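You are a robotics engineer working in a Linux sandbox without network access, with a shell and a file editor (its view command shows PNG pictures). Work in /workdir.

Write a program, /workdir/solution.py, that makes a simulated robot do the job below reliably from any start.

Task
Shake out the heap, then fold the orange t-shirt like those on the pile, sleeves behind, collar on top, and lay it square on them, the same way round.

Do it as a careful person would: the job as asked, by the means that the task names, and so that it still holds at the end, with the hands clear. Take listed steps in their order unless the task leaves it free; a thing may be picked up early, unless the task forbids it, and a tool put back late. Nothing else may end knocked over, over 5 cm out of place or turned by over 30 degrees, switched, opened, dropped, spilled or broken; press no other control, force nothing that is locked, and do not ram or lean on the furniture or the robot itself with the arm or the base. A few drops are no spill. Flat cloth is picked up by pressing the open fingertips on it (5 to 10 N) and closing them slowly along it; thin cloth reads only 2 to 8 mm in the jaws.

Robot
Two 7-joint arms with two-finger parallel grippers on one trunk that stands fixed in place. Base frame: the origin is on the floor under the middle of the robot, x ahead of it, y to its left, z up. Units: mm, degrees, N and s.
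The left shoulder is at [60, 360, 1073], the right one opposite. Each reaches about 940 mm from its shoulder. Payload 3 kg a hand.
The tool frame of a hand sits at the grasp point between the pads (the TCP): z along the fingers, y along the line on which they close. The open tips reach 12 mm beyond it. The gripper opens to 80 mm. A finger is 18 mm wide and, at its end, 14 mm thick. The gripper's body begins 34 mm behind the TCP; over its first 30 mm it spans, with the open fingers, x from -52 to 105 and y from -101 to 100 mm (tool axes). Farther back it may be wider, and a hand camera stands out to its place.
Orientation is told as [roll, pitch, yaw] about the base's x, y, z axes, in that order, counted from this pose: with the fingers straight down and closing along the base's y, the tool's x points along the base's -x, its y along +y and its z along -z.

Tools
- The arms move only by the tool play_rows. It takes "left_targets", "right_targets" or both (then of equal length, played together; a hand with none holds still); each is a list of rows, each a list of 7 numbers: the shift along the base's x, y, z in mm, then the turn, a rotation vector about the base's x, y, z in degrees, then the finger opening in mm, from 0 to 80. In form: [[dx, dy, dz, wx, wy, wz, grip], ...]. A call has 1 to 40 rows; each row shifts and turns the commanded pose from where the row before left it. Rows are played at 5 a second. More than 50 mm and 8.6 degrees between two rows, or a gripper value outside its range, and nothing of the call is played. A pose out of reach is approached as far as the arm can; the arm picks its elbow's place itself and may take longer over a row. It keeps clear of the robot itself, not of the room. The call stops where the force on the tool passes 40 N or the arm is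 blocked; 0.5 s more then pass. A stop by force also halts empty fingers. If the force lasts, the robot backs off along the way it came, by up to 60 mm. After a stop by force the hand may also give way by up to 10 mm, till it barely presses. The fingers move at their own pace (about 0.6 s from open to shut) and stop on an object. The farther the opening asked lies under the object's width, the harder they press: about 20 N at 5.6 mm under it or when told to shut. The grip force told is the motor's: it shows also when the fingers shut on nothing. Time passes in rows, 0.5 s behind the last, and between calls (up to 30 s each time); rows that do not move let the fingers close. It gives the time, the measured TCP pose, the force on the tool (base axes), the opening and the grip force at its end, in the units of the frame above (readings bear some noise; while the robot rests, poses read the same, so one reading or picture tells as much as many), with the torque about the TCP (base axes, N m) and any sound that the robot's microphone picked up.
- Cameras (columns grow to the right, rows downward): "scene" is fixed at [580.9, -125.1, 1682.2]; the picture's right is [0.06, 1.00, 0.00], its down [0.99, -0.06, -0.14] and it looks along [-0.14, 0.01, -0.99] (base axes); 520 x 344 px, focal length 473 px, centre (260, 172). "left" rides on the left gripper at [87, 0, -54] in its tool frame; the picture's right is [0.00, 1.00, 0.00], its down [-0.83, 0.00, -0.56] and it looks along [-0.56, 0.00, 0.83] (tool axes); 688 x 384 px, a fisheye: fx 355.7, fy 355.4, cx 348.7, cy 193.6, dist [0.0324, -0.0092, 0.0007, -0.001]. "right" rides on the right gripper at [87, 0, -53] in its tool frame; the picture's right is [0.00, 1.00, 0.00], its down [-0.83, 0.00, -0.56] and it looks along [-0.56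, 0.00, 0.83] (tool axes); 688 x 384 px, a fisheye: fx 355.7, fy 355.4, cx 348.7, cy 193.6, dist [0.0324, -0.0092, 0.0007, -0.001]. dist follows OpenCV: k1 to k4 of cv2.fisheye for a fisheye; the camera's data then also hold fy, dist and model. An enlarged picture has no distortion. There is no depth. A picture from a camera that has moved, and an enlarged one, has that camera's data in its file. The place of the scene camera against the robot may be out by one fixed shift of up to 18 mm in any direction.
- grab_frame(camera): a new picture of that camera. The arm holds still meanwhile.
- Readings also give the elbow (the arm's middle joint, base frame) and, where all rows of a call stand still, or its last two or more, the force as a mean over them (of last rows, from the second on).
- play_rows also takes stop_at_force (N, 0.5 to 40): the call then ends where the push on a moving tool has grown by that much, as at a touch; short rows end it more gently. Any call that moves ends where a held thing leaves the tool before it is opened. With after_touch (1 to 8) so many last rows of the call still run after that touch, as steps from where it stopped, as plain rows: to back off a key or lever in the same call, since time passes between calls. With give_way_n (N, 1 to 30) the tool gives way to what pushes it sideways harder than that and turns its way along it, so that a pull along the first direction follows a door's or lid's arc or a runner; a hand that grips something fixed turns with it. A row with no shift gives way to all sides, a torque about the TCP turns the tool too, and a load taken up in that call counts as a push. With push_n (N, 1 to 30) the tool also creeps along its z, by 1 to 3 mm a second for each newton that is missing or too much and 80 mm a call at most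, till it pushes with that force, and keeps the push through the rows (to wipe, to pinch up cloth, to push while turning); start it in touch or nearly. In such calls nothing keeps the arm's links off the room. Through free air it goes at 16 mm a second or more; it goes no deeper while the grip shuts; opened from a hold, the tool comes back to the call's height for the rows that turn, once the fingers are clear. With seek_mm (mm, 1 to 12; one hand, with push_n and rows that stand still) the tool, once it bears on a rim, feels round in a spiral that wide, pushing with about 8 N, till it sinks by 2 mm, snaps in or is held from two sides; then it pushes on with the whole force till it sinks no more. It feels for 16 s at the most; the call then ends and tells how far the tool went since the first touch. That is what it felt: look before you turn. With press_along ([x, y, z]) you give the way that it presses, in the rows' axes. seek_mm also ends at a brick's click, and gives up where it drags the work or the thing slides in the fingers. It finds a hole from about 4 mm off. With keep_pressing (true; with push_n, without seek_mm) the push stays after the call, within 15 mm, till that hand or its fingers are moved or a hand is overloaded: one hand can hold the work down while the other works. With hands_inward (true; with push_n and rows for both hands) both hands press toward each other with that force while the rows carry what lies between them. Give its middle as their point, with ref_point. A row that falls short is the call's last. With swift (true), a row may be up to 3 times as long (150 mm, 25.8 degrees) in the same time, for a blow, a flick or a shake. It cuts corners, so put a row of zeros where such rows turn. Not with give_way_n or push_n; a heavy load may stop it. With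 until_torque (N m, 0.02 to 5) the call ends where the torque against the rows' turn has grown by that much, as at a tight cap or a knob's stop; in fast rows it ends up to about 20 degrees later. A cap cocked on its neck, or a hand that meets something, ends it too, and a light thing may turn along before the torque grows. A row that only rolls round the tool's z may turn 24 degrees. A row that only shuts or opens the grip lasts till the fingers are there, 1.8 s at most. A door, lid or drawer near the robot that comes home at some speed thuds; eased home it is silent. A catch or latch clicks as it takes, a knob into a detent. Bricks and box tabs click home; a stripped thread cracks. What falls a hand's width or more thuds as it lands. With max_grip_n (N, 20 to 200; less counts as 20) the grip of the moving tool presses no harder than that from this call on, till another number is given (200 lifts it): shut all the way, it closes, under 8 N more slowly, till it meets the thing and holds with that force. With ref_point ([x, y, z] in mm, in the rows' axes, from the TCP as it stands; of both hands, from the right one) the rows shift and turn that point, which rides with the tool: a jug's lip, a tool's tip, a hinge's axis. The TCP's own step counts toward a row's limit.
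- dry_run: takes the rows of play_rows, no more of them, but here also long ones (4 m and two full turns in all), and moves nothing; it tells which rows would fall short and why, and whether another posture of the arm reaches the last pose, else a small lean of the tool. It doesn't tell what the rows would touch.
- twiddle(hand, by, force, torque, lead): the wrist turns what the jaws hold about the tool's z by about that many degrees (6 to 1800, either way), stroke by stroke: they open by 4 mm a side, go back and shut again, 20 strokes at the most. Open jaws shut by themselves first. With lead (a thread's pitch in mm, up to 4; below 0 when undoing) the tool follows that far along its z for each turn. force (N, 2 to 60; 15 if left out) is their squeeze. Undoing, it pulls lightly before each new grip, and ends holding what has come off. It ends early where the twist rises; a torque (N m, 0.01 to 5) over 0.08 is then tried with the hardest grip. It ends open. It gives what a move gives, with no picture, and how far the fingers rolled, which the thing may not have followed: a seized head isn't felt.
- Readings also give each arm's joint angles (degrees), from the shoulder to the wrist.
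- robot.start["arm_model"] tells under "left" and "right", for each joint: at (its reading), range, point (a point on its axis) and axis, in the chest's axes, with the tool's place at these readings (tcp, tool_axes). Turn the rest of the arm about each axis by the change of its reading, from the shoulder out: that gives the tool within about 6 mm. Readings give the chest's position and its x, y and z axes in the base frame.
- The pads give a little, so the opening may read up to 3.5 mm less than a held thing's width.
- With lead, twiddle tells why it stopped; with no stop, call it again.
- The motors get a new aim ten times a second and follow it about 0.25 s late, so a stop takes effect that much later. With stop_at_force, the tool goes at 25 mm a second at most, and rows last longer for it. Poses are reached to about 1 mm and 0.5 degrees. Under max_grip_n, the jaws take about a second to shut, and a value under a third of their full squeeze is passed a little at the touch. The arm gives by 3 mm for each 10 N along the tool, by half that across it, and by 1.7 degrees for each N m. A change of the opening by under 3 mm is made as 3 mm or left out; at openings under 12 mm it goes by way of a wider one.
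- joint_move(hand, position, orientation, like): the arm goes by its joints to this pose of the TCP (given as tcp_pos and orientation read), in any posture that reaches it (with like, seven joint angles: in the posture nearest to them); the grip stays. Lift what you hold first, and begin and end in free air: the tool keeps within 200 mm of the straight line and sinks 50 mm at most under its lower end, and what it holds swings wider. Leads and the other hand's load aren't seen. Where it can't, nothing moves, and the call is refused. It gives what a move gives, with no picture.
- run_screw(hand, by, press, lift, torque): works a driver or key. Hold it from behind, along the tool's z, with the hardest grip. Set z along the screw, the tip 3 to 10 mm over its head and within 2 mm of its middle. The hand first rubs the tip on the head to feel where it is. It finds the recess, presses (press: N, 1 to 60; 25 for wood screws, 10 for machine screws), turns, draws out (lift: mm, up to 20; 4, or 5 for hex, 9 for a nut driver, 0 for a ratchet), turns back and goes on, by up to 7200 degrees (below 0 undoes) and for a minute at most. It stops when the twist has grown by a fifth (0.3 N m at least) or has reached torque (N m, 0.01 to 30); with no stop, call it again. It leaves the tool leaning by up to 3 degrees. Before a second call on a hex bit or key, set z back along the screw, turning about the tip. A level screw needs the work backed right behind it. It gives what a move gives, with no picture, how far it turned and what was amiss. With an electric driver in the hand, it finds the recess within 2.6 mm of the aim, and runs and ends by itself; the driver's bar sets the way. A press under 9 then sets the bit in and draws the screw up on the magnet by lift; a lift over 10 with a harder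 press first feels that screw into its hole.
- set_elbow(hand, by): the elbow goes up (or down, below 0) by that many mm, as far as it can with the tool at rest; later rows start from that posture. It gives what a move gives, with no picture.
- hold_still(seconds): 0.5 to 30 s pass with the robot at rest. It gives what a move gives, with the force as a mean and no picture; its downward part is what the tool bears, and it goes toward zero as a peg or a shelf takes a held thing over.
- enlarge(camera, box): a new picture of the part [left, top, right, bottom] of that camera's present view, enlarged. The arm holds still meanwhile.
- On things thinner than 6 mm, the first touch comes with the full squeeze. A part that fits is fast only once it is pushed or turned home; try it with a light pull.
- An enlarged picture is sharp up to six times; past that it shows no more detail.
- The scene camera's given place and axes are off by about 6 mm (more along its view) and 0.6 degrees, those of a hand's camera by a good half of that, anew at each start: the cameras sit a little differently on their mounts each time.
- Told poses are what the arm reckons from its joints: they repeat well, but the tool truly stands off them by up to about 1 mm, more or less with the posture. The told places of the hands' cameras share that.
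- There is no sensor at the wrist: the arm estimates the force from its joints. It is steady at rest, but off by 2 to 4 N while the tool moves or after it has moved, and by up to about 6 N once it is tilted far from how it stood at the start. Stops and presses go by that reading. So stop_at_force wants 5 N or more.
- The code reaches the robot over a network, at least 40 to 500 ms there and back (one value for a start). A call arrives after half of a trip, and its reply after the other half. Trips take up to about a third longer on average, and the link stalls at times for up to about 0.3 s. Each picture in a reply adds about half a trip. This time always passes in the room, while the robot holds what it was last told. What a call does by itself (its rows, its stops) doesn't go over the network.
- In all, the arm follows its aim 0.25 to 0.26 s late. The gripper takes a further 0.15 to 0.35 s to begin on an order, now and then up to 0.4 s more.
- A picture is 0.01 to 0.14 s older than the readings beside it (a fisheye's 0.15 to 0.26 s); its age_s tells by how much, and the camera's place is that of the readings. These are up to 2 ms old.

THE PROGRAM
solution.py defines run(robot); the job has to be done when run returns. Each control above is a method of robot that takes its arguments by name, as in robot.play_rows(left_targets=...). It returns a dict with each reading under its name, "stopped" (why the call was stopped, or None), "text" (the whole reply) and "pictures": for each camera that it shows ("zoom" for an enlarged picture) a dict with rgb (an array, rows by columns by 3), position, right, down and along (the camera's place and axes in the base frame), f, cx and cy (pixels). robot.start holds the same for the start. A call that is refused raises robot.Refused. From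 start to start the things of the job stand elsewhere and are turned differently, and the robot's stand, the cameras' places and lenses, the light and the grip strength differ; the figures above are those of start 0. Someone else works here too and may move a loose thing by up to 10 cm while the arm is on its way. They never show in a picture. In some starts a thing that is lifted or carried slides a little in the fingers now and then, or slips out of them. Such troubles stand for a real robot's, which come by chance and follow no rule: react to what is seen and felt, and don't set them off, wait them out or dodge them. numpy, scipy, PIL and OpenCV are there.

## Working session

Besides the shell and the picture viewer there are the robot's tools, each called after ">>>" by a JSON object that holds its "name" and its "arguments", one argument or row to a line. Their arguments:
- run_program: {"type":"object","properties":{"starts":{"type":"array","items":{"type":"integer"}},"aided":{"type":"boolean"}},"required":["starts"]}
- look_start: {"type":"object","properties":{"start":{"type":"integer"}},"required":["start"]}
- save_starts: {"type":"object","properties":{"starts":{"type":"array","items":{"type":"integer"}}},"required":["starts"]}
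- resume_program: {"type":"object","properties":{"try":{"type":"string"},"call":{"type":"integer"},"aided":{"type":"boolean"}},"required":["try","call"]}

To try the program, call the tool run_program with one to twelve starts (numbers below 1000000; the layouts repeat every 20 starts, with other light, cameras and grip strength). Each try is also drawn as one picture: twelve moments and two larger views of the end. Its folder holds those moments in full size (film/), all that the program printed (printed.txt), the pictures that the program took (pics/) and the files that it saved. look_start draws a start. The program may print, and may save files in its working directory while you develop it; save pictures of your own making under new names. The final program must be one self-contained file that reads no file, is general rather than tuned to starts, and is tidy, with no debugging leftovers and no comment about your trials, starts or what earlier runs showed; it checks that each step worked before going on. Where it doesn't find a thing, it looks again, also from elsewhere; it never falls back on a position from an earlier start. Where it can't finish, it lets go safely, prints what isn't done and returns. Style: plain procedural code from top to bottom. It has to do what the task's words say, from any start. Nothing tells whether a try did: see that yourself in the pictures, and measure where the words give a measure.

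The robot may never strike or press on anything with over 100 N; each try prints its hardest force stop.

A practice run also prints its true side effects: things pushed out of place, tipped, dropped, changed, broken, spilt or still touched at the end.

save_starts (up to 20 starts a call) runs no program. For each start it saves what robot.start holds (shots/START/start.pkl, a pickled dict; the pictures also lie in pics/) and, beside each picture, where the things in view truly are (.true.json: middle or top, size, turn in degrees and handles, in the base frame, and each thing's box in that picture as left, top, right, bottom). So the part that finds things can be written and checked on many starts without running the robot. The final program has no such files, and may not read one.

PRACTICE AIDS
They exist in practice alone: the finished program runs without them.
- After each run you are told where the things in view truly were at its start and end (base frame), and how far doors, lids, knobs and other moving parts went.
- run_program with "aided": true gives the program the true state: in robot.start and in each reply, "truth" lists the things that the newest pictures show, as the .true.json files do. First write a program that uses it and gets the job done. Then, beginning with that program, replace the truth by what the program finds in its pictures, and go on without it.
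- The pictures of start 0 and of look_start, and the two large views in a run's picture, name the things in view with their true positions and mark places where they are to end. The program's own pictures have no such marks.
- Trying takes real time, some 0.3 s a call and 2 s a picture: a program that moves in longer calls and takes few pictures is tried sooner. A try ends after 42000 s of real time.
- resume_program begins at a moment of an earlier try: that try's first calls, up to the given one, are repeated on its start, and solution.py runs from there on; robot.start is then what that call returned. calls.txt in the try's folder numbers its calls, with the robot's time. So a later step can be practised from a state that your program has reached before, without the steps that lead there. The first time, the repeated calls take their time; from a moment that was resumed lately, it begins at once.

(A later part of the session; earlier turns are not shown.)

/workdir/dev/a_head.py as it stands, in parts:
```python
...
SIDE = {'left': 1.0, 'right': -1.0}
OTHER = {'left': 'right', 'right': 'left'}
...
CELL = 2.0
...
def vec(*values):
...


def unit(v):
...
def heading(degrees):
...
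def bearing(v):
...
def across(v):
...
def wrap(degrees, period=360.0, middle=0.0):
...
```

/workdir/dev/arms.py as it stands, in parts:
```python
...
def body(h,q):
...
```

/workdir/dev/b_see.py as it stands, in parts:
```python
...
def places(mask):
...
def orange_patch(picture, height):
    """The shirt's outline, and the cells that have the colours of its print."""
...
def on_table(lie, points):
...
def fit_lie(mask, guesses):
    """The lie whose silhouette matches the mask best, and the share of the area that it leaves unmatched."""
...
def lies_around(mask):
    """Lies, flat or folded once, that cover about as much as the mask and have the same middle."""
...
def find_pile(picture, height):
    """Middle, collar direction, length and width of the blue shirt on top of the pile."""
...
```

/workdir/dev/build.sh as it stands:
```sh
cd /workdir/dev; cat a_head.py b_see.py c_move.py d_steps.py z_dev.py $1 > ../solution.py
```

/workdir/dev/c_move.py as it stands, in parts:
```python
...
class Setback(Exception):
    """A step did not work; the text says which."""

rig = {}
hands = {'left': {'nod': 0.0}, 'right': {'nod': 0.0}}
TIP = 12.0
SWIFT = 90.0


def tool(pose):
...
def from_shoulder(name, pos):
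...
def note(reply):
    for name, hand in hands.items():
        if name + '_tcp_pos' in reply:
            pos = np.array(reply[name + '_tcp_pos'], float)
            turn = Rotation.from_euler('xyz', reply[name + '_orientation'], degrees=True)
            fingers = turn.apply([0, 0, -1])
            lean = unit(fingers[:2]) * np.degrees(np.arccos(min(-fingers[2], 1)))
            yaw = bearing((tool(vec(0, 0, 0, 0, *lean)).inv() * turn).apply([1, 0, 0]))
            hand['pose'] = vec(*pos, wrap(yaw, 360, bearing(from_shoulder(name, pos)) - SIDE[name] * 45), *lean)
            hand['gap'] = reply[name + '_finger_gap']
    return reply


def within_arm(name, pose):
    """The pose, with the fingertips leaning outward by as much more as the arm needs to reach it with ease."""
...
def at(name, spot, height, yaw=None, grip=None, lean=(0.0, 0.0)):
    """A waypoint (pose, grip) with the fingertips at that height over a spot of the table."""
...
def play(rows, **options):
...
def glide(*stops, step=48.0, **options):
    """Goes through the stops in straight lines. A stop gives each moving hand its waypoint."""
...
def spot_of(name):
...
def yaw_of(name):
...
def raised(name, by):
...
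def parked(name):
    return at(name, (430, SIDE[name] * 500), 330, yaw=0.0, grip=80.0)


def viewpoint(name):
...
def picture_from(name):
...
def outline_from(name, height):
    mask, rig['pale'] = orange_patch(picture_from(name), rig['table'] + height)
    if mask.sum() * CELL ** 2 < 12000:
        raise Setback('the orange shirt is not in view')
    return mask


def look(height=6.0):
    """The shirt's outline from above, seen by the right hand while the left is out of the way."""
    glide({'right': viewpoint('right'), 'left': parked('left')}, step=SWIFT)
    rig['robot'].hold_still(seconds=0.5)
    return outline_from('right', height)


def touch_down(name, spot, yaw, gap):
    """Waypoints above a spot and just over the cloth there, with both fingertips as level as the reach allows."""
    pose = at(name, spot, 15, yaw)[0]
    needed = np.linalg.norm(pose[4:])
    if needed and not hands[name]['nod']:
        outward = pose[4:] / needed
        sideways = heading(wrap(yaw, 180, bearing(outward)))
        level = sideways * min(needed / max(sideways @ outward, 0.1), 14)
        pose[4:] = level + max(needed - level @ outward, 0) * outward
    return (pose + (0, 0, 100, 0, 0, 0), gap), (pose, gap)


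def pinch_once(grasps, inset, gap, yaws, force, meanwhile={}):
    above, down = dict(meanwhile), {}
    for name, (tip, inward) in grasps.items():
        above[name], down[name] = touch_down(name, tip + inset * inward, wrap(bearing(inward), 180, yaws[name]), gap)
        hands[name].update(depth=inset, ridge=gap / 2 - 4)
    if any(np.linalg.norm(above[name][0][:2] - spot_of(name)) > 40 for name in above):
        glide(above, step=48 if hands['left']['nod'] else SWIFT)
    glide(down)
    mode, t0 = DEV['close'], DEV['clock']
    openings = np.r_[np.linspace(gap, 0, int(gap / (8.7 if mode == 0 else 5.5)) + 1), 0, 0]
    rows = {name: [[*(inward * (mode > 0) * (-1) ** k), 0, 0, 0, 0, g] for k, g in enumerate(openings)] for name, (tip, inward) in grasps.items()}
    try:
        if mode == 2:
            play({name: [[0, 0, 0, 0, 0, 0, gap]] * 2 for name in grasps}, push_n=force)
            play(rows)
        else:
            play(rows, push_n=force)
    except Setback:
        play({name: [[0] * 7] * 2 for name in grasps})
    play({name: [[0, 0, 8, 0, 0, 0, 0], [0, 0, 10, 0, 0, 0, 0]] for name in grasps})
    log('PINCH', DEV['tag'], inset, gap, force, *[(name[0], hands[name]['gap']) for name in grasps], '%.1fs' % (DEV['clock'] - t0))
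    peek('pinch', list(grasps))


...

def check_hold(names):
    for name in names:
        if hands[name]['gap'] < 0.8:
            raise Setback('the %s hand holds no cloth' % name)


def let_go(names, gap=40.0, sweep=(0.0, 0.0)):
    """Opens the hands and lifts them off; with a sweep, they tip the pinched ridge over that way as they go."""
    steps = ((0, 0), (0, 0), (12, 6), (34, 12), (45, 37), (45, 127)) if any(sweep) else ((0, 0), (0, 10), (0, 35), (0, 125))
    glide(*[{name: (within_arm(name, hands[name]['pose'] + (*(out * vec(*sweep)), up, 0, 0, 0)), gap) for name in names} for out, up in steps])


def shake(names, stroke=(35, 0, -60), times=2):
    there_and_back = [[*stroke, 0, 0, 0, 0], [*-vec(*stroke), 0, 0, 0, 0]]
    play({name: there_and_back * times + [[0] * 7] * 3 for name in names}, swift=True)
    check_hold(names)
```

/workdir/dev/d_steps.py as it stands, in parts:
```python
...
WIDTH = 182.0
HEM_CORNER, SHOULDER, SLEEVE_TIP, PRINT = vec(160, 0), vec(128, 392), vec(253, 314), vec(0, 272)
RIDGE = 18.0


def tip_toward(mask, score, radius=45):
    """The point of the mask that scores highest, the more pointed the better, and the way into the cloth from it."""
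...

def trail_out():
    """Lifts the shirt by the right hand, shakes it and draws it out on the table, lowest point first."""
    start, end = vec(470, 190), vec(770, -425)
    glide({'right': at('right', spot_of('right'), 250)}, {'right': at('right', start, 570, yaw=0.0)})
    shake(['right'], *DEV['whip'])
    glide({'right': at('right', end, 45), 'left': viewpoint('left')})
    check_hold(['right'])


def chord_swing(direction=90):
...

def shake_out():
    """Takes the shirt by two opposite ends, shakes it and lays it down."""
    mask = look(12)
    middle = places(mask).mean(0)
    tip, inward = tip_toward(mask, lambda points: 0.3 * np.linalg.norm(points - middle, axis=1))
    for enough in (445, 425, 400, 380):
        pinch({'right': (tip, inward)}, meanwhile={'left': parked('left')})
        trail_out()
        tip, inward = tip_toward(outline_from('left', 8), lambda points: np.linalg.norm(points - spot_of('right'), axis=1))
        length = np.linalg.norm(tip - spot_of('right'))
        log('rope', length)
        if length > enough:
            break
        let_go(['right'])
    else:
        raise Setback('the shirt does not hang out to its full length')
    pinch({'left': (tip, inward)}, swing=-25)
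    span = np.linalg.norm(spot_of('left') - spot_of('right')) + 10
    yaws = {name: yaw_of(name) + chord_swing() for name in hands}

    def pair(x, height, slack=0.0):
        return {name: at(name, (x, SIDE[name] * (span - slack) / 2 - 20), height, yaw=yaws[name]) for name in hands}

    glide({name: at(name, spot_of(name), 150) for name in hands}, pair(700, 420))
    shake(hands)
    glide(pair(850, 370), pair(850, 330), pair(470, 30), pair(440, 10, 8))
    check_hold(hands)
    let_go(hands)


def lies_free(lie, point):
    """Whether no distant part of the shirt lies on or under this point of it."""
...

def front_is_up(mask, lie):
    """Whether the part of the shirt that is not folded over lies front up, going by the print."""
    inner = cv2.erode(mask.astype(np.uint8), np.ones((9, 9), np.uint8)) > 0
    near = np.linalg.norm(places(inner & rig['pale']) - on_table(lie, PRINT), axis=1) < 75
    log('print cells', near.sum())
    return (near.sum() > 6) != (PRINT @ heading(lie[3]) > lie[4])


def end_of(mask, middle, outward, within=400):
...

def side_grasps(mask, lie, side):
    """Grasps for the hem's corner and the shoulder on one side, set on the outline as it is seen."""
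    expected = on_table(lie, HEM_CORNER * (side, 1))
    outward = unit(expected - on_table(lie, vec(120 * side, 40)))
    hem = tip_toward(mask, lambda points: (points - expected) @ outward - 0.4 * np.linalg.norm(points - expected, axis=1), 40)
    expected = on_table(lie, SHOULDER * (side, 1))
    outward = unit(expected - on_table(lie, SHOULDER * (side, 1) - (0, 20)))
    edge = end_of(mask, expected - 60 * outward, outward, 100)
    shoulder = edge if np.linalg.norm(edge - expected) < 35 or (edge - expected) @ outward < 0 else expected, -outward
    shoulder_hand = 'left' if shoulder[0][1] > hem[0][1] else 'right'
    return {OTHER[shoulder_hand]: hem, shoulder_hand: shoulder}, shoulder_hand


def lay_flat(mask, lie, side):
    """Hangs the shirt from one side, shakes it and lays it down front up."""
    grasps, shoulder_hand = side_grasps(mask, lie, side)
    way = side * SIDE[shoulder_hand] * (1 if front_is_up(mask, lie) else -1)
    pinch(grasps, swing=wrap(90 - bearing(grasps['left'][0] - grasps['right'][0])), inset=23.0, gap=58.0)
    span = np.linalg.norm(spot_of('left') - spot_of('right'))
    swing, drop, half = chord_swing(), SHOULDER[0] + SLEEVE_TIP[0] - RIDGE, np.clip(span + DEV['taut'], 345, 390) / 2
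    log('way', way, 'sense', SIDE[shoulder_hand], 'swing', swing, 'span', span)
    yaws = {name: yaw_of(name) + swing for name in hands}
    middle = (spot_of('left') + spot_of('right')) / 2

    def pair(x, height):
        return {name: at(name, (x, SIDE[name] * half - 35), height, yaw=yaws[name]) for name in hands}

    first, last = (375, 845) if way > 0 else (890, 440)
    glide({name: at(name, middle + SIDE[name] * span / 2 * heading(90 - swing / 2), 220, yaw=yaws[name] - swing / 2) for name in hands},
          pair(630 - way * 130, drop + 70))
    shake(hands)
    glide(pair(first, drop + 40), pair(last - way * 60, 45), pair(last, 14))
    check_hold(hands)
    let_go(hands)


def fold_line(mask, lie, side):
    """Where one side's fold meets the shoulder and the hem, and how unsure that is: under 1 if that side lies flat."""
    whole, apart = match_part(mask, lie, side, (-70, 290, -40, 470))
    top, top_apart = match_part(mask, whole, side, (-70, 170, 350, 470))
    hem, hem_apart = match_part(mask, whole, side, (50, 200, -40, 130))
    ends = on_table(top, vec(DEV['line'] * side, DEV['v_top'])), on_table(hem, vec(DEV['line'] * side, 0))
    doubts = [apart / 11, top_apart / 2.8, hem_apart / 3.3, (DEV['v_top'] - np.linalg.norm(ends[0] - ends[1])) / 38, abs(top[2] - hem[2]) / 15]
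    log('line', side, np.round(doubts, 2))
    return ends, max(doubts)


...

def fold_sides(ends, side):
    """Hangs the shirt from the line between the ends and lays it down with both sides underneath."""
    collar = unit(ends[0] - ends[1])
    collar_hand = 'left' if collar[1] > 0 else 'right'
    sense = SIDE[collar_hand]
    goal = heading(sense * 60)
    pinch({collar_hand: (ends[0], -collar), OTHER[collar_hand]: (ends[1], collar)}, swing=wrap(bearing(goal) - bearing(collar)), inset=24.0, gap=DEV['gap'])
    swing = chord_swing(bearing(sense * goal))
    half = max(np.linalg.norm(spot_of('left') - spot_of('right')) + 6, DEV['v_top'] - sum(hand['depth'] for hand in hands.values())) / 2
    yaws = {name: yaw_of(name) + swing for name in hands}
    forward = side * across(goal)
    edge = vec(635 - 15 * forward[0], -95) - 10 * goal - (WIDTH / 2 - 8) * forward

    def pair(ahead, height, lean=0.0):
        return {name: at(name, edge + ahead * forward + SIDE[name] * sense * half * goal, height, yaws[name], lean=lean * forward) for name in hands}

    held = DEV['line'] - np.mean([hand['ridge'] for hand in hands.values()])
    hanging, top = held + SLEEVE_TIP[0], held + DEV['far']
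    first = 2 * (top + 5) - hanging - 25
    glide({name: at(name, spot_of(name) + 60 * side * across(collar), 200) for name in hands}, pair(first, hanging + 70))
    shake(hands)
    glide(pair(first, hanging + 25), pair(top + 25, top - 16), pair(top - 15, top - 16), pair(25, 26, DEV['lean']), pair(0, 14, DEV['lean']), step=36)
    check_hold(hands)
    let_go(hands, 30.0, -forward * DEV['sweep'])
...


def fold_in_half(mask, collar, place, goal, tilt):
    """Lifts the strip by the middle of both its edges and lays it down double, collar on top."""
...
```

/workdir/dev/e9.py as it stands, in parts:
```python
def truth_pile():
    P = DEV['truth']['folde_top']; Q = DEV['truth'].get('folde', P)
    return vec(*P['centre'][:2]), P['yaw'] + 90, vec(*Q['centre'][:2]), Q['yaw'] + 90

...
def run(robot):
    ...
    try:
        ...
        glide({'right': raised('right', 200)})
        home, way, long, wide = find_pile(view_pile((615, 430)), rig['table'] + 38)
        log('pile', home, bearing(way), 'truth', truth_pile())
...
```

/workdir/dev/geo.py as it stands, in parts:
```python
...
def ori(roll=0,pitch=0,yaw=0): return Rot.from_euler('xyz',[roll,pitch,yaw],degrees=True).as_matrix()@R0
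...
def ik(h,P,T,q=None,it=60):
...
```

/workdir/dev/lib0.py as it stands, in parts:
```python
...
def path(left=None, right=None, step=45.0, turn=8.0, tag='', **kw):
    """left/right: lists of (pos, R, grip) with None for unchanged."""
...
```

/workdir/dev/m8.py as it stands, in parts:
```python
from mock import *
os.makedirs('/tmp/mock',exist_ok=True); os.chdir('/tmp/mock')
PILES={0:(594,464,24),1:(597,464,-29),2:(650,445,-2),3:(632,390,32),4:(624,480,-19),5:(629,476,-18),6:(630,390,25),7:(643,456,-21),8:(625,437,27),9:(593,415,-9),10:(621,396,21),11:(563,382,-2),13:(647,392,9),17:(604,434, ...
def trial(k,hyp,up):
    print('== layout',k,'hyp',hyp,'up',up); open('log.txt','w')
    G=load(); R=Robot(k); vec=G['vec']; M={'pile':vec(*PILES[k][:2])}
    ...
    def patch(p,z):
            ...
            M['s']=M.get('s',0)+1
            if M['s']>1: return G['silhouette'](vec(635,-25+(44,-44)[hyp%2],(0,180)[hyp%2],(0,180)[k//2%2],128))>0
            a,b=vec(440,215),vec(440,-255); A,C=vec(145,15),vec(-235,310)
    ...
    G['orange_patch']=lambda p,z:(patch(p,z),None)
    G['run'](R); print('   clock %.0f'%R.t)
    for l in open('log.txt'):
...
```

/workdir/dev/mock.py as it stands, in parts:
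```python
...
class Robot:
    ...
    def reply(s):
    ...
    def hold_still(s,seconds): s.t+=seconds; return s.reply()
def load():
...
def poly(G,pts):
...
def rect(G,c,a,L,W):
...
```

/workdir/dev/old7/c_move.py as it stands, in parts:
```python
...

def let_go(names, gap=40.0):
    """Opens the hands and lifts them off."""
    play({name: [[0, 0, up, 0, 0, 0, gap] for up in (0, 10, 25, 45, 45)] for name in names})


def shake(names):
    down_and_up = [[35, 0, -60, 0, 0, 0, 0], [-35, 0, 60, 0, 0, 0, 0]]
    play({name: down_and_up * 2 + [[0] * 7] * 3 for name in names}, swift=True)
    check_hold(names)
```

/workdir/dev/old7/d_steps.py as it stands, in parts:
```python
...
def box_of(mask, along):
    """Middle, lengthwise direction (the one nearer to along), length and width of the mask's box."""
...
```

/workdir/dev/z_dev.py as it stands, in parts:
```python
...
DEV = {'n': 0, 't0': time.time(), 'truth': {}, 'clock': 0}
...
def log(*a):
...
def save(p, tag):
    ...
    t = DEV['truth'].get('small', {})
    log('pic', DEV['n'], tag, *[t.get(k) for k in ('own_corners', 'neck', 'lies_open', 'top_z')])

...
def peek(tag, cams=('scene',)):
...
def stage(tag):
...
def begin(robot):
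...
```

```bash
cd /workdir/dev; python3 - <<'E'
import re
s=open('c_move.py').read()
s=s.replace("""            hand['gap'] = reply[name + '_finger_gap']
    return reply""","""            hand.update(gap=reply[name + '_finger_gap'], joints=reply[name + '_joint angles'], orientation=reply[name + '_orientation'])
    rig['clock'] = reply.get('clock', rig['clock'])
    return reply""")
s=s.replace("rig = {}\n","rig = {'clock': 0.0}\n")
s=s.replace("at(name, (430, SIDE[name] * 500), 330, yaw=0.0, grip=80.0)","at(name, (680, SIDE[name] * 440), 330, yaw=0.0, grip=80.0)")
a=s.index('def look(height=6.0)'); b=s.index('def touch_down')
s=s[:a]+'''def stand_by(stop):
    """Takes the empty hands to high waypoints, and sets an arm right whose elbow has wandered."""
    for hand in hands.values():
        hand['nod'] = 0.0
    glide({name: stop.get(name) or parked(name) for name in hands}, step=SWIFT)
    for name, hand in hands.items():
        if abs(hand['joints'][2]) > 45:
            azimuth = bearing(from_shoulder(name, hand['pose']))
            like = [-SIDE[name] * azimuth, 15, 0, hand['joints'][3], 0, hand['joints'][5], SIDE[name] * (yaw_of(name) - azimuth)]
            try:
                note(rig['robot'].joint_move(hand=name, position=hand['pose'][:3].tolist(), orientation=list(hand['orientation']), like=like))
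                log('posture', name, hand['joints'])
            except rig['robot'].Refused:
                log('posture refused')
                continue
    rig['robot'].hold_still(seconds=0.5)


def look(height=8.0):
    """The shirt's outline from above, seen by the right hand while the left is out of the way."""
    stand_by({'right': viewpoint('right')})
    return outline_from('right', height)


def feel(name, depth):
    """Lowers a hand till its fingertips touch, goes back up and gives the height of what they met."""
    top = raised(name, 0)
    try:
        glide({name: raised(name, -depth)}, step=20, stop_at_force=6)
    except Setback:
        height = hands[name]['pose'][2] - TIP - 2
        glide({name: top})
        return height
    raise Setback('the %s hand felt nothing beneath it' % name)


'''+s[b:]
a=s.index('def pinch_once'); b=s.index('def check_hold')
s=s[:a]+'''def pinch_once(grasps, inset, gap, yaws, force, level=0.0):
    above, down = {}, {}
    for name, (tip, inward) in grasps.items():
        above[name], down[name] = touch_down(name, tip + inset * inward, wrap(bearing(inward), 180, yaws[name]), gap, level)
        hands[name].update(depth=inset, ridge=gap / 2 - 4)
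    if any(np.linalg.norm(above[name][0][:2] - spot_of(name)) > 40 for name in above):
        glide(above, step=48 if hands['left']['nod'] else SWIFT)
    glide(down)
    t0 = rig['clock']
    openings = np.r_[np.linspace(gap, 0, int(gap / 5.5) + 1), 0, 0]
    try:
        play({name: [[*(inward * (-1) ** k), 0, 0, 0, 0, opening] for k, opening in enumerate(openings)]
              for name, (tip, inward) in grasps.items()}, push_n=force)
    except Setback:
        play({name: [[0] * 7] * 2 for name in grasps})
    play({name: [[0, 0, 8, 0, 0, 0, 0], [0, 0, 10, 0, 0, 0, 0]] for name in grasps})
    log('PINCH', DEV['tag'], inset, gap, force, *[(name[0], hands[name]['gap']) for name in grasps], '%.1fs' % (rig['clock'] - t0))
    peek('pinch', list(grasps))


def pinch(grasps, swing=0.0, yaws=None, inset=22.0, gap=44.0, level=0.0, force=7):
    """Picks up cloth. A grasp is (tip, inward): a point of the outline and the way into the cloth from it."""
    if len(grasps) == 2 and not yaws and np.linalg.norm(grasps['left'][0] - grasps['right'][0]) < 280:
        raise Setback('there is no room for both hands')
    yaws = yaws or {name: -SIDE[name] * 50 - swing / 2 for name in grasps}
    pinch_once(grasps, inset, gap, yaws, force, level)
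    for deeper, force in ((4, 9), (12, 11)):
        missed = {name: grasps[name] for name in grasps if not holds(name)}
        gap = min(gap + 20, 80.0)
        if missed:
            play({name: [[0, 0, 5, 0, 0, 0, gap]] * 3 for name in missed})
            pinch_once(missed, inset + deeper, gap, yaws, force, level)
    check_hold(grasps)


def holds(name):
    return hands[name]['grip'] == 0 and hands[name]['gap'] > 0.8


'''+s[b:]
s=s.replace("if hands[name]['gap'] < 0.8:\n            raise","if not holds(name):\n            raise")
s=s.replace("def touch_down(name, spot, yaw, gap):","def touch_down(name, spot, yaw, gap, level):").replace("pose = at(name, spot, 15, yaw)[0]","pose = at(name, spot, level + 15, yaw)[0]")
s=s.replace("""        level = sideways * min(needed / max(sideways @ outward, 0.1), 14)
        pose[4:] = level + max(needed - level @ outward, 0) * outward""","""        nod = sideways * min(needed / max(sideways @ outward, 0.1), 14)
        pose[4:] = nod + max(needed - nod @ outward, 0) * outward""")
a=s.index('def let_go'); b=s.index('def shake(')
s=s[:a]+'''def let_go(names, gap=40.0):
    glide(*[{name: (within_arm(name, raised(name, up)[0]), gap) for name in names} for up in (0, 10, 35, 125)])


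def set_down():
    """Lays whatever the hands hold on the middle of the table and leaves them open above it."""
    holding = [name for name in hands if holds(name)]
    empty = [name for name in hands if name not in holding]
    if empty:
        let_go(empty)
        glide({name: parked(name) for name in empty})
    if holding and max(hands[name]['pose'][2] for name in holding) > rig['table'] + 45:
        shift = MIDDLE - np.mean([spot_of(name) for name in holding], axis=0)
        glide(*[{name: at(name, spot_of(name) + share * shift, height) for name in holding} for share, height in ((0, 450), (1, 450), (1, 90))])
    if holding:
        let_go(holding)


'''+s[b:]
s=s.replace("SWIFT = 90.0\n","SWIFT = 90.0\nMIDDLE = vec(630, -90)\n")
open('c_move.py','w').write(s)

s=open('d_steps.py').read()
a=s.index('def shake_out'); b=s.index("        trail_out()")
s=s[:a]+'''def shake_out(mask, near=None):
    """Takes the shirt by two opposite ends, shakes it and lays it down."""
    middle = places(mask).mean(0)
    if near is None:
        tip, inward = tip_toward(mask, lambda points: 0.3 * np.linalg.norm(points - middle, axis=1))
    else:
        tip, inward = tip_toward(mask, lambda points: -0.5 * np.linalg.norm(points - near, axis=1))
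    for enough in (445, 425, 400, 380):
        pinch({'right': (tip, inward)})
'''+s[b:]
s=s.replace("""        let_go(['right'])
    else:""","""        let_go(['right'])
        glide({'left': parked('left'), 'right': at('right', (spot_of('right') + tip) / 2, 170)}, step=SWIFT)
    else:""")
a=s.index('def side_grasps'); b=s.index("    pinch(grasps, swing=wrap(90 - bearing")
s=s[:a]+'''def side_grasps(mask, lie, side, hem, shoulder):
    """Grasps near two points of one side, at the hem and at the shoulder, set on the outline as it is seen."""
    expected = on_table(lie, hem * (side, 1))
    outward = unit(expected - on_table(lie, (hem + (-40, 40)) * (side, 1)))
    hem = tip_toward(mask, lambda points: (points - expected) @ outward - 0.4 * np.linalg.norm(points - expected, axis=1), 40)
    expected = on_table(lie, shoulder * (side, 1))
    outward = unit(expected - on_table(lie, shoulder * (side, 1) - (0, 20)))
    edge = end_of(mask, expected - 60 * outward, outward, 100)
    shoulder = edge if np.linalg.norm(edge - expected) < 35 or (edge - expected) @ outward < 0 else expected, -outward
    shoulder_hand = 'left' if shoulder[0][1] > hem[0][1] else 'right'
    return {OTHER[shoulder_hand]: hem, shoulder_hand: shoulder}, shoulder_hand


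def lay_flat(mask, lie, side, hem=HEM_CORNER, shoulder=SHOULDER):
    """Hangs the shirt from one side, shakes it and lays it down front up."""
    grasps, shoulder_hand = side_grasps(mask, lie, side, hem, shoulder)
    way = side * SIDE[shoulder_hand] * (1 if front_is_up(mask, lie) else -1)
'''+s[b:]
s=s.replace("swing, drop, half = chord_swing(), SHOULDER[0] + SLEEVE_TIP[0] - RIDGE, np.clip(span + DEV['taut'], 345, 390) / 2","swing, drop, half = chord_swing(), shoulder[0] + SLEEVE_TIP[0] - RIDGE, np.clip(span + 12, 345, 390) / 2")
s=s.replace("DEV['line']","FOLD[0]").replace("DEV['v_top']","FOLD[1]").replace("RIDGE = 18.0\n","FOLD = vec(105, 405)\nRIDGE = 18.0\n").replace("gap=DEV['gap']","gap=72.0")
a=s.index("    def pair(ahead, height, lean=0.0)")
s=s[:a]+'''    def path(name):
        held = FOLD[0] - hands[name]['ridge']
        hanging, top = held + SLEEVE_TIP[0], held + DEV['far'][name != collar_hand]
        first = 2 * top - hanging - 15
        steps = (first, hanging + 70), (first, hanging + 25), (top + 25, top - 16), (top - 15, top - 16), (25, 26), (0, 14)
        return [at(name, edge + ahead * forward + SIDE[name] * sense * half * goal, height, yaws[name]) for ahead, height in steps]

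    stops = [{'left': left, 'right': right} for left, right in zip(path('left'), path('right'))]
    glide({name: at(name, spot_of(name) + 60 * side * across(collar), 200) for name in hands}, stops[0])
    shake(hands)
    glide(*stops[1:], step=36)
    check_hold(hands)
    let_go(hands, 30.0)
    return goal


def print_of(mask):
    inner = cv2.erode(mask.astype(np.uint8), np.ones((5, 5), np.uint8)) > 0
    cells = places(inner & rig['pale'])
    if len(cells) < 200:
        raise Setback('the print does not show on top')
    return cells


def sides_of(mask, middle, collar, stations):
    """How far the outline lies to the left and to the right of the box's axis, at stations along it."""
    return np.array([[(end_of(mask, middle + ahead * collar, out) - middle) @ out for out in (across(collar), -across(collar))] for ahead in stations])


def fold_in_half(mask, collar, pile):
    """Lifts the strip by the middle of both its edges and lays it double on the pile, collar on top."""
    middle, collar, length, width = box_of(mask, collar)
    crease = middle + (DEV['crease'] - length / 2) * collar
    outward = {name: SIDE[name] * across(collar) for name in hands}
    grasps = {name: (end_of(mask, crease, outward[name]), -outward[name]) for name in hands}
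    yaws = {name: bearing(collar) - SIDE[name] * 90 for name in hands}
    for hand in hands.values():
        hand['nod'] = 15.0
    glide({name: at(name, grasps[name][0] + 90 * outward[name], 200, yaws[name], 44.0) for name in hands})
    room = np.linalg.norm(grasps['left'][0] - grasps['right'][0]) / 2 - 50
    kind, gap, inset, force, roll = DEV['half']
    pinch(grasps, yaws=yaws, inset=min(inset, room), gap=gap, force=force)
    if kind == 'again':
        glide({name: raised(name, 22) for name in hands})
        play({name: [[0, 0, 0, 0, 0, 0, 70]] * 3 for name in hands})
        pinch(grasps, yaws=yaws, inset=min(inset + 12, room), gap=70.0)
        for hand in hands.values():
            hand['ridge'] = 38.0
    if kind == 'clamp':
        glide({name: raised(name, 36) for name in hands})
        for name in hands:
            play({name: [[0, 0, 0, 0, 0, 0, 66]] * 3})
            glide({name: at(name, grasps[name][0] + min(inset + 14, room) * grasps[name][1], 22)})
            play({name: [[0, 0, 0, 0, 0, 0, g] for g in (50, 34, 18, 0, 0, 0)]})
            log('clamp', name, hands[name]['gap']); peek('clamp', [name])
            hands[name]['ridge'] = 40.0
        check_hold(hands)
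    half = np.linalg.norm(spot_of('left') - spot_of('right')) / 2 + 2
    crease = (spot_of('left') + spot_of('right')) / 2
    swing = wrap(pile[2] - bearing(collar))
    for hand in hands.values():
        hand['nod'] += roll
    glide(*[{name: at(name, crease + SIDE[name] * half * heading(bearing(collar) + 90 + share * swing), 200 + 110 * min(3 * share, 1), yaws[name] + share * swing)
             for name in hands} for share in (0, 0.33, 0.67, 1)], step=35)
    way = heading(pile[2])

    def stop(share, lift=0.0):
        """That share of the cloth still hangs, the rest lies on the pile."""
        hang = {name: share * (225 - hands[name]['ridge']) for name in hands}
        return {name: at(name, pile[:2] + (1.03 * hang[name] + hands[name]['ridge'] - 114) * way + SIDE[name] * half * across(way),
                         rig['pile'] + lift + np.hypot(hang[name], 18), yaws[name] + swing, lean=PITCH[name] * way) for name in hands}

    glide(stop(1, 45), step=40)
    play({name: [[0] * 7] * 4 for name in hands})
    peek('hang3', ['left', 'right'])
    glide(*[stop(share) for share in np.linspace(1, 0, 9)], step=34)
    check_hold(hands)
    peek('down3', ['left'])
    let_go(hands, 34.0)
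    glide({name: at(name, spot_of(name) + SIDE[name] * 110 * heading(65), 260) for name in hands})


# ---------------------------------------------------------------- the pile

PITCH = {'left': 8.0, 'right': 28.0}


def view_pile(spot):
    stand_by({'left': (vec(spot[0] + 25, spot[1] - 10, rig['table'] + 420, 0, -34, 0), 80.0)})
    return picture_from('left')


def pile_near(spot):
    """Place (x, y, direction of the collar) of the pile."""
    middle, way, length, width = find_pile(view_pile(spot), rig['table'] + rig['pile'] - 6)
    return vec(*middle, bearing(way))


def within_reach(pile):
    """The nearest place to the pile's right where both hands can lay the shirt on it."""
    turn = pile[2] - np.clip(pile[2] - 5, 0, 25)
    spots = pile[:2] + np.outer(np.arange(0, 260, 5), heading((pile[2] + turn) / 2 - 107))
    farthest = spots + 115 * heading(turn) - 60 * heading(turn + 90) - (60, -360)
    return vec(*spots[np.argmax(np.linalg.norm(farthest, axis=1) < 875)], turn)


def slide_pile(pile, goal, lean):
    """Pushes the pile sideways with both fingertips of the left hand; leaning, the hand stays clear of a shirt on top."""
    way = heading(pile[2])
    side = np.sign((pile - goal)[:2] @ across(way))
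    slip = 0.25 * ((goal - pile)[:2] @ heading((pile[2] + goal[2]) / 2))
    aside = np.clip(-94 * unit((goal - pile)[:2]) @ way, -30, 30)

    def stop(share, off, height):
        x, y, turn = pile + share * (goal - pile)
        outward = side * heading(turn + 90)
        yaw = wrap(bearing(outward), 360, -90) if lean else wrap(bearing(outward), 180, -20)
        spot = (x, y) + (aside + share * slip) * heading(turn) + (WIDTH / 2 + 10 + lean / 15 + off) * outward
        return {'left': at('left', spot, height, yaw, 80.0, -lean * outward)}

    glide(stop(0, 45, 190), stop(0, 30, 60))
    glide(stop(0, 30, 9), stop_at_force=15)
    glide(*[stop(share, 0, 9 + 7 * share) for share in np.linspace(0, 1, 5)], step=22)
    peek('push', ['left'])
    glide(stop(1, 30, 18), stop(1, 45, 190))


def take_off_pile(mask):
    """Moves the shirt from the pile back to the middle of the table."""
    tip, inward = tip_toward(mask, lambda points: -0.5 * points[:, 1])
    pinch({'left': (tip, inward)}, inset=35.0, gap=60.0, level=rig['pile'] + 20)
    set_down()
'''
open('d_steps.py','w').write(s)
E
cat > e10.py <<'E'

HALF = [('one', 80.0, 20.0, 7, 0), ('one', 80.0, 34.0, 7, 0), ('again', 50.0, 20.0, 7, 0), ('clamp', 50.0, 20.0, 7, 0),
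        ('one', 64.0, 27.0, 7, 15), ('again', 50.0, 20.0, 7, 15), ('clamp', 50.0, 20.0, 7, 15), ('one', 80.0, 14.0, 7, 15), ('one', 70.0, 34.0, 16, 0)]
FAR = [(112, 98), (120, 100), (105, 95), (112, 105)]
ORDER = [0, 2, 3, 9, 1, 17, 13, 4, 10, 6, 18, 8, 5, 7, 11, 12, 14, 15, 16, 19]

def truth_pile():
    P = DEV['truth']['folde_top']; Q = DEV['truth'].get('folde', P)
    return vec(*P['centre'][:2]), P['yaw'] + 90, vec(*Q['centre'][:2]), Q['yaw'] + 90

def report(tag, mask, collar, stations):
    middle, collar, length, width = box_of(mask, collar)
    t = DEV['truth']['small']
    frame = np.array([collar, across(collar)])
    try:
        boat = (print_of(mask).mean(0) - middle) @ frame.T
    except Setback:
        boat = None
    log(tag, np.round(middle), round(bearing(collar)), 'L,W', round(length), round(width), 'fill', mask.sum() * 4 / length / width, 'top', t.get('top_z'))
    log('sides', np.round(sides_of(mask, middle, collar, stations)).astype(int), 'boat', boat)
    log('true', 'neck', np.round((vec(*t['neck'][:2]) - middle) @ frame.T).astype(int), np.round((np.array(t['own_corners'])[:, :2] - middle) @ frame.T).astype(int))

def late(limit):
    if time.time() - DEV['t0'] > limit: raise TimeoutError('out of time')

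def make_strip():
    """Shakes the shirt out and folds its sides under. Gives the strip's outline and the way of its collar."""
    collar, lays = None, 0
    while True:
        try:
            stage('strip' if collar is not None else 'spread')
            mask = look(8 if collar is None else 12)
            if collar is not None:
                report('strip', mask, collar, (-190, -100, 0, 100, 160))
                middle, along, length, width = box_of(mask, collar)
                widths = sides_of(mask, middle, along, (-190, 0, 160)).sum(1)
                collar = None
                if length > 405 and width < 222 and widths.min() > 150 and mask.sum() * CELL ** 2 > 0.86 * length * width:
                    return mask, along
                late(DEV['limit'] - 1700)
                if length > 385 and width < 260:
                    stage('relay')
                    lie = vec(*(middle + (260 - length / 2) * along), bearing(along) - 90, 0, 400)
                    lay_flat(mask, lie, -np.sign(along[1]), vec(widths[0] / 2, 0), vec(widths[2] / 2 - 22, 412))
                    lays = 1
                    continue
            lie, misfit = fit_lie(mask, lies_around(mask))
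            ends = {s: (on_table(lie, HEM_CORNER * (s, 1)), on_table(lie, SHOULDER * (s, 1))) for s in (1, -1)}
            hems = [s for s in ends if misfit < 0.24 and lies_free(lie, vec(145 * s, 15))]
            sides = [s for s in hems if lies_free(lie, vec(128 * s, 368)) and np.linalg.norm(ends[s][0] - ends[s][1]) > 285]
            log('lie', lie, misfit, sides)
            if lays and misfit < 0.24 and front_is_up(mask, lie):
                (line, doubt), side = min([(fold_line(mask, lie, s), s) for s in (1, -1)], key=lambda found: found[0][1])
                if doubt < 0.9 + 0.1 * lays:
                    late(DEV['limit'] - 1200)
                    stage('sides')
                    collar = fold_sides(line, side)
                    continue
            if not sides or lays > 3:
                late(DEV['limit'] - 2600)
                stage('heap')
                lays = 0
                shake_out(mask, min((ends[s][0] for s in hems), key=lambda spot: spot[1]) if hems else None)
                continue
            if lays and len(sides) == 2:
                side = min(sides, key=lambda s: fold_line(mask, lie, s)[1])
            else:
                side = max(sides, key=lambda s: abs((ends[s][0] - ends[s][1])[1]) + np.linalg.norm(ends[s][0] - ends[s][1]))
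            late(DEV['limit'] - 1700)
            stage('side')
            lays += 1
            lay_flat(mask, lie, side)
        except Setback as e:
            log('SETBACK', str(e))
            late(DEV['limit'] - 1200)
            lays += 4 * ('room' in str(e))
            set_down()

def run(robot):
    begin(robot)
    v = ORDER.index(DEV['v'])
    DEV.update(crease=202, limit=7600, whip=((35, 0, -60), 2))
    rig['pile'] = 44.0
    try:
        for cycle in range(3):
            DEV.update(half=HALF[(v + 4 * cycle + 3 * (v > 8)) % 9], far=FAR[(v + v // 4 + cycle) % 4])
            log('variant', DEV['half'], DEV['far'])
            mask, collar = make_strip()
            stage('pile')
            pile = pile_near((615, 430))
            home = DEV.setdefault('home', pile)
            goal = within_reach(pile)
            try:
                slide_pile(pile, goal, 0)
                pile = pile_near(goal)
                log('drawn', home, goal, pile, 'truth', truth_pile()[:2])
                stage('half')
                fold_in_half(mask, collar, pile)
            except Setback as e:
                log('SETBACK', str(e))
                set_down()
                slide_pile(pile_near(pile), home, 0)
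                continue
            stage('placed')
            packet, rig['pale'] = orange_patch(view_pile(pile), rig['table'] + 62)
            report('packet', packet, heading(pile[2]), (-85, 0, 65))
            log('on', truth_pile()[:2])
            glide({'left': (vec(*(pile[:2] - (150, 170)), 1000, 35, 8, 6), 80.0)}, step=SWIFT)
            peek('slant', ['left'])
            stage('back')
            try:
                slide_pile(pile, home, 45)
            except Setback as e:
                log('SETBACK', str(e))
                set_down()
            packet, rig['pale'] = orange_patch(view_pile(home), rig['table'] + 62)
            report('packet', packet, heading(home[2]), (-85, 0, 65))
            log('home', truth_pile()[:2])
            late(DEV['limit'] - 3200)
            stage('off')
            take_off_pile(packet)
    except Exception as e:
        log('END', traceback.format_exc()[-600:])
        print('ended', DEV.get('tag'), str(e)[:80])
E
cat > m10.py <<'E'
from mock import *
os.makedirs('/tmp/mock',exist_ok=True); os.chdir('/tmp/mock')
PILES={0:(594,464,24),1:(597,464,-29),2:(650,445,-2),3:(632,390,32),4:(624,480,-19),5:(629,476,-18),6:(630,390,25),7:(643,456,-21),8:(625,437,27),9:(593,415,-9),10:(621,396,21),11:(563,382,-2),13:(647,392,9),17:(604,434,26),18:(624,391,11)}
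import arms,mock
mock.body=lambda h,q:arms.body(h,q)[0]
def jm(s,hand,position,orientation,like):
    s.P[hand]=np.array(position,float); s.T[hand]=geo.ori(*orientation); s.q[hand]=geo.ik(hand,s.P[hand],s.T[hand],like)[0]; return s.reply()
Robot.joint_move=jm
def trial(k,hyp,up):
    print('== layout',k,'hyp',hyp,'up',up); open('log.txt','w')
    G=load(); R=Robot(k); vec=G['vec']; M={'pile':vec(*PILES[k]),'state':'heap','strips':0}
    G['save']=lambda *a:None; G['front_is_up']=lambda *a:up or M['state']!='diag'
    G['DEV']['truth']['folde_top']={'centre':[0,0,771],'yaw':-90}; G['DEV']['truth']['small']={'neck':[0,0,0],'own_corners':np.zeros((4,3))}
    def after(name,f):
        g=G[name]
        def h(*a,**kw):
            r=g(*a,**kw); f(r,*a); return r
        G[name]=h
    after('slide_pile',lambda r,p,g,l:M.update(pile=g)); after('shake_out',lambda *a:M.update(state='diag')); after('lay_flat',lambda *a:M.update(state='flat'))
    after('fold_sides',lambda r,*a:M.update(state='strip',collar=r,strips=M['strips']+1)); after('fold_in_half',lambda *a:M.update(state='packet'))
    def stop(*a): raise SystemExit
    after('take_off_pile',stop)
    G['find_pile']=lambda *a:(M['pile'][:2],G['heading'](M['pile'][2]),213,177)
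    def patch(p,z):
        f=sys._getframe(2); tag=M['state']
        if tag=='heap':
            if f.f_locals['name']=='right': return poly(G,[(520,-200),(700,-240),(710,-80),(560,-30)])
            e=G['spot_of']('right'); d=G['unit'](vec(470,190)-e); M['n']=M.get('n',0)+1; L=490 if M['n']>1 else 400
            return poly(G,[e,e+300*d+60*G['across'](d),e+L*d,e+300*d-60*G['across'](d)])
        if tag=='flat': return G['silhouette'](vec(635,-25+(44,-44)[hyp%2],(0,180)[hyp%2],(0,180)[k//2%2],128))>0
        if tag=='diag':
            a,b=vec(440,215),vec(440,-255); A,C=vec(145,15),vec(-235,310)
            g=[(A,C),(C,A),(A*(-1,1),C*(-1,1)),(C*(-1,1),A*(-1,1)),(C,C*(-1,1))][hyp]
            n=-G['across'](G['unit'](g[1]-g[0])); lie=vec(0,0,G['bearing'](b-a)-G['bearing'](g[1]-g[0]),G['bearing'](n),g[0]@n)
            lie[:2]=(a+b)/2-G['on_table'](lie,(g[0]+g[1])/2); return G['silhouette'](lie)>0
        if tag=='strip': return rect(G,vec(615,-95),M['collar'],432,182 if M['strips']>1 else 230)
        return rect(G,M['pile'][:2],G['heading'](M['pile'][2]),215,182)
    G['orange_patch']=lambda p,z:(patch(p,z),np.ones(G['CELLS'],bool))
    try: G['run'](R)
    except SystemExit: pass
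    print('   clock %.0f'%R.t)
    for l in open('log.txt'):
        if any(w in l for w in ('END','File','Error','drawn','SETBACK')): print(l.rstrip()[:130])
for k in map(int,sys.argv[1:]): trial(k,k%4 if k%3 else (k+1)%4,k%2)
E
sh build.sh e10.py; sed -i 's/near<18/near<-5/g' mock.py; time python3 m10.py 0 2 3 1
```

```text
== layout 0 hyp 1 up 0
   clock 243
   5 180.6 drawn [594,464,24.0] [586,279,5.0] [586,279,5.0] truth [[0.0,0.0],0]
== layout 2 hyp 2 up 0
  !! t=229 stand_by<view_pile miss 10 near 430 low 961  [ 675.  435. 1158.] [ 680. -440. 1080.]
   clock 242
   4 180.6 drawn [650,445,-2.0] [596,289,-2.0] [596,289,-2.0] truth [[0.0,0.0],0]
== layout 3 hyp 0 up 1
  !! t=180 stand_by<view_pile<pile_near miss 14 near 408 low 996  [ 665.  195. 1158.] [ 680. -440. 1080.]
  !! t=185 fold_in_half<h miss 277 near -76 low 956 left J4=7 [450. -19. 950.] [ 763. -199.  950.]
  !! t=187 pinch_once<pinch<fold_in_half<h miss 249 near -89 low 871 left J4=7 [545. -74. 865.] [ 668. -144.  865.]
  !! t=188 pinch_once<pinch<fold_in_half<h miss 187 near -88 low 771 left J4=7 [545. -74. 765.] [ 668. -144.  765.]
  !! t=191 pinch_once<pinch<fold_in_half<h miss 176 near -87 low 760 left J4=7 [548. -75. 755.] [ 665. -143.  755.]
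  !! t=192 pinch_once<pinch<fold_in_half<h miss 179 near -86 low 768 left J4=7 [548. -75. 773.] [ 665. -143.  773.]
   clock 250
   4 180.4 drawn [632,390,32.0] [640,205,7.0] [640,205,7.0] truth [[0.0,0.0],0]
== layout 1 hyp 1 up 1
   clock 241
   4 177.8 drawn [597,464,-29.0] [550,419,-29.0] [550,419,-29.0] truth [[0.0,0.0],0]
real	0m21.085s
user	0m20.379s
sys	0m0.808s
```

```bash
cd /workdir; ls; ls dev; wc -l dev/*.py; cat dev/build.sh
```

```text
dev
pics
runs
shots
solution.py
start0
a_head.py
arms.py
b_see.py
build.sh
c_move.py
d_steps.py
e1.py
e10.py
e2.py
e3.py
e3g.py
e4.py
e5.py
e6.py
e7.py
e8.py
e9.py
geo.py
lib0.py
log.py
m10.py
m4.py
m5.py
m6.py
m7.py
m8.py
mock.py
mont.py
old
old5
old7
old8
p1.py
p2.py
p3.py
p4.py
piles.pkl
sl.py
t1.py
vw.py
z_dev.py
    43 dev/a_head.py
    29 dev/arms.py
   161 dev/b_see.py
   236 dev/c_move.py
   279 dev/d_steps.py
    21 dev/e1.py
   124 dev/e10.py
    55 dev/e2.py
   117 dev/e3.py
    25 dev/e3g.py
   105 dev/e4.py
   107 dev/e5.py
   108 dev/e6.py
   109 dev/e7.py
   108 dev/e8.py
    69 dev/e9.py
    47 dev/geo.py
   106 dev/lib0.py
     6 dev/log.py
    44 dev/m10.py
    32 dev/m4.py
    32 dev/m5.py
    30 dev/m6.py
    30 dev/m7.py
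    33 dev/m8.py
    60 dev/mock.py
    17 dev/mont.py
    23 dev/p1.py
    18 dev/p2.py
    25 dev/p3.py
    20 dev/p4.py
    18 dev/sl.py
    25 dev/t1.py
    29 dev/vw.py
    69 dev/z_dev.py
  2360 total
cd /workdir/dev; cat a_head.py b_see.py c_move.py d_steps.py z_dev.py $1 > ../solution.py
```

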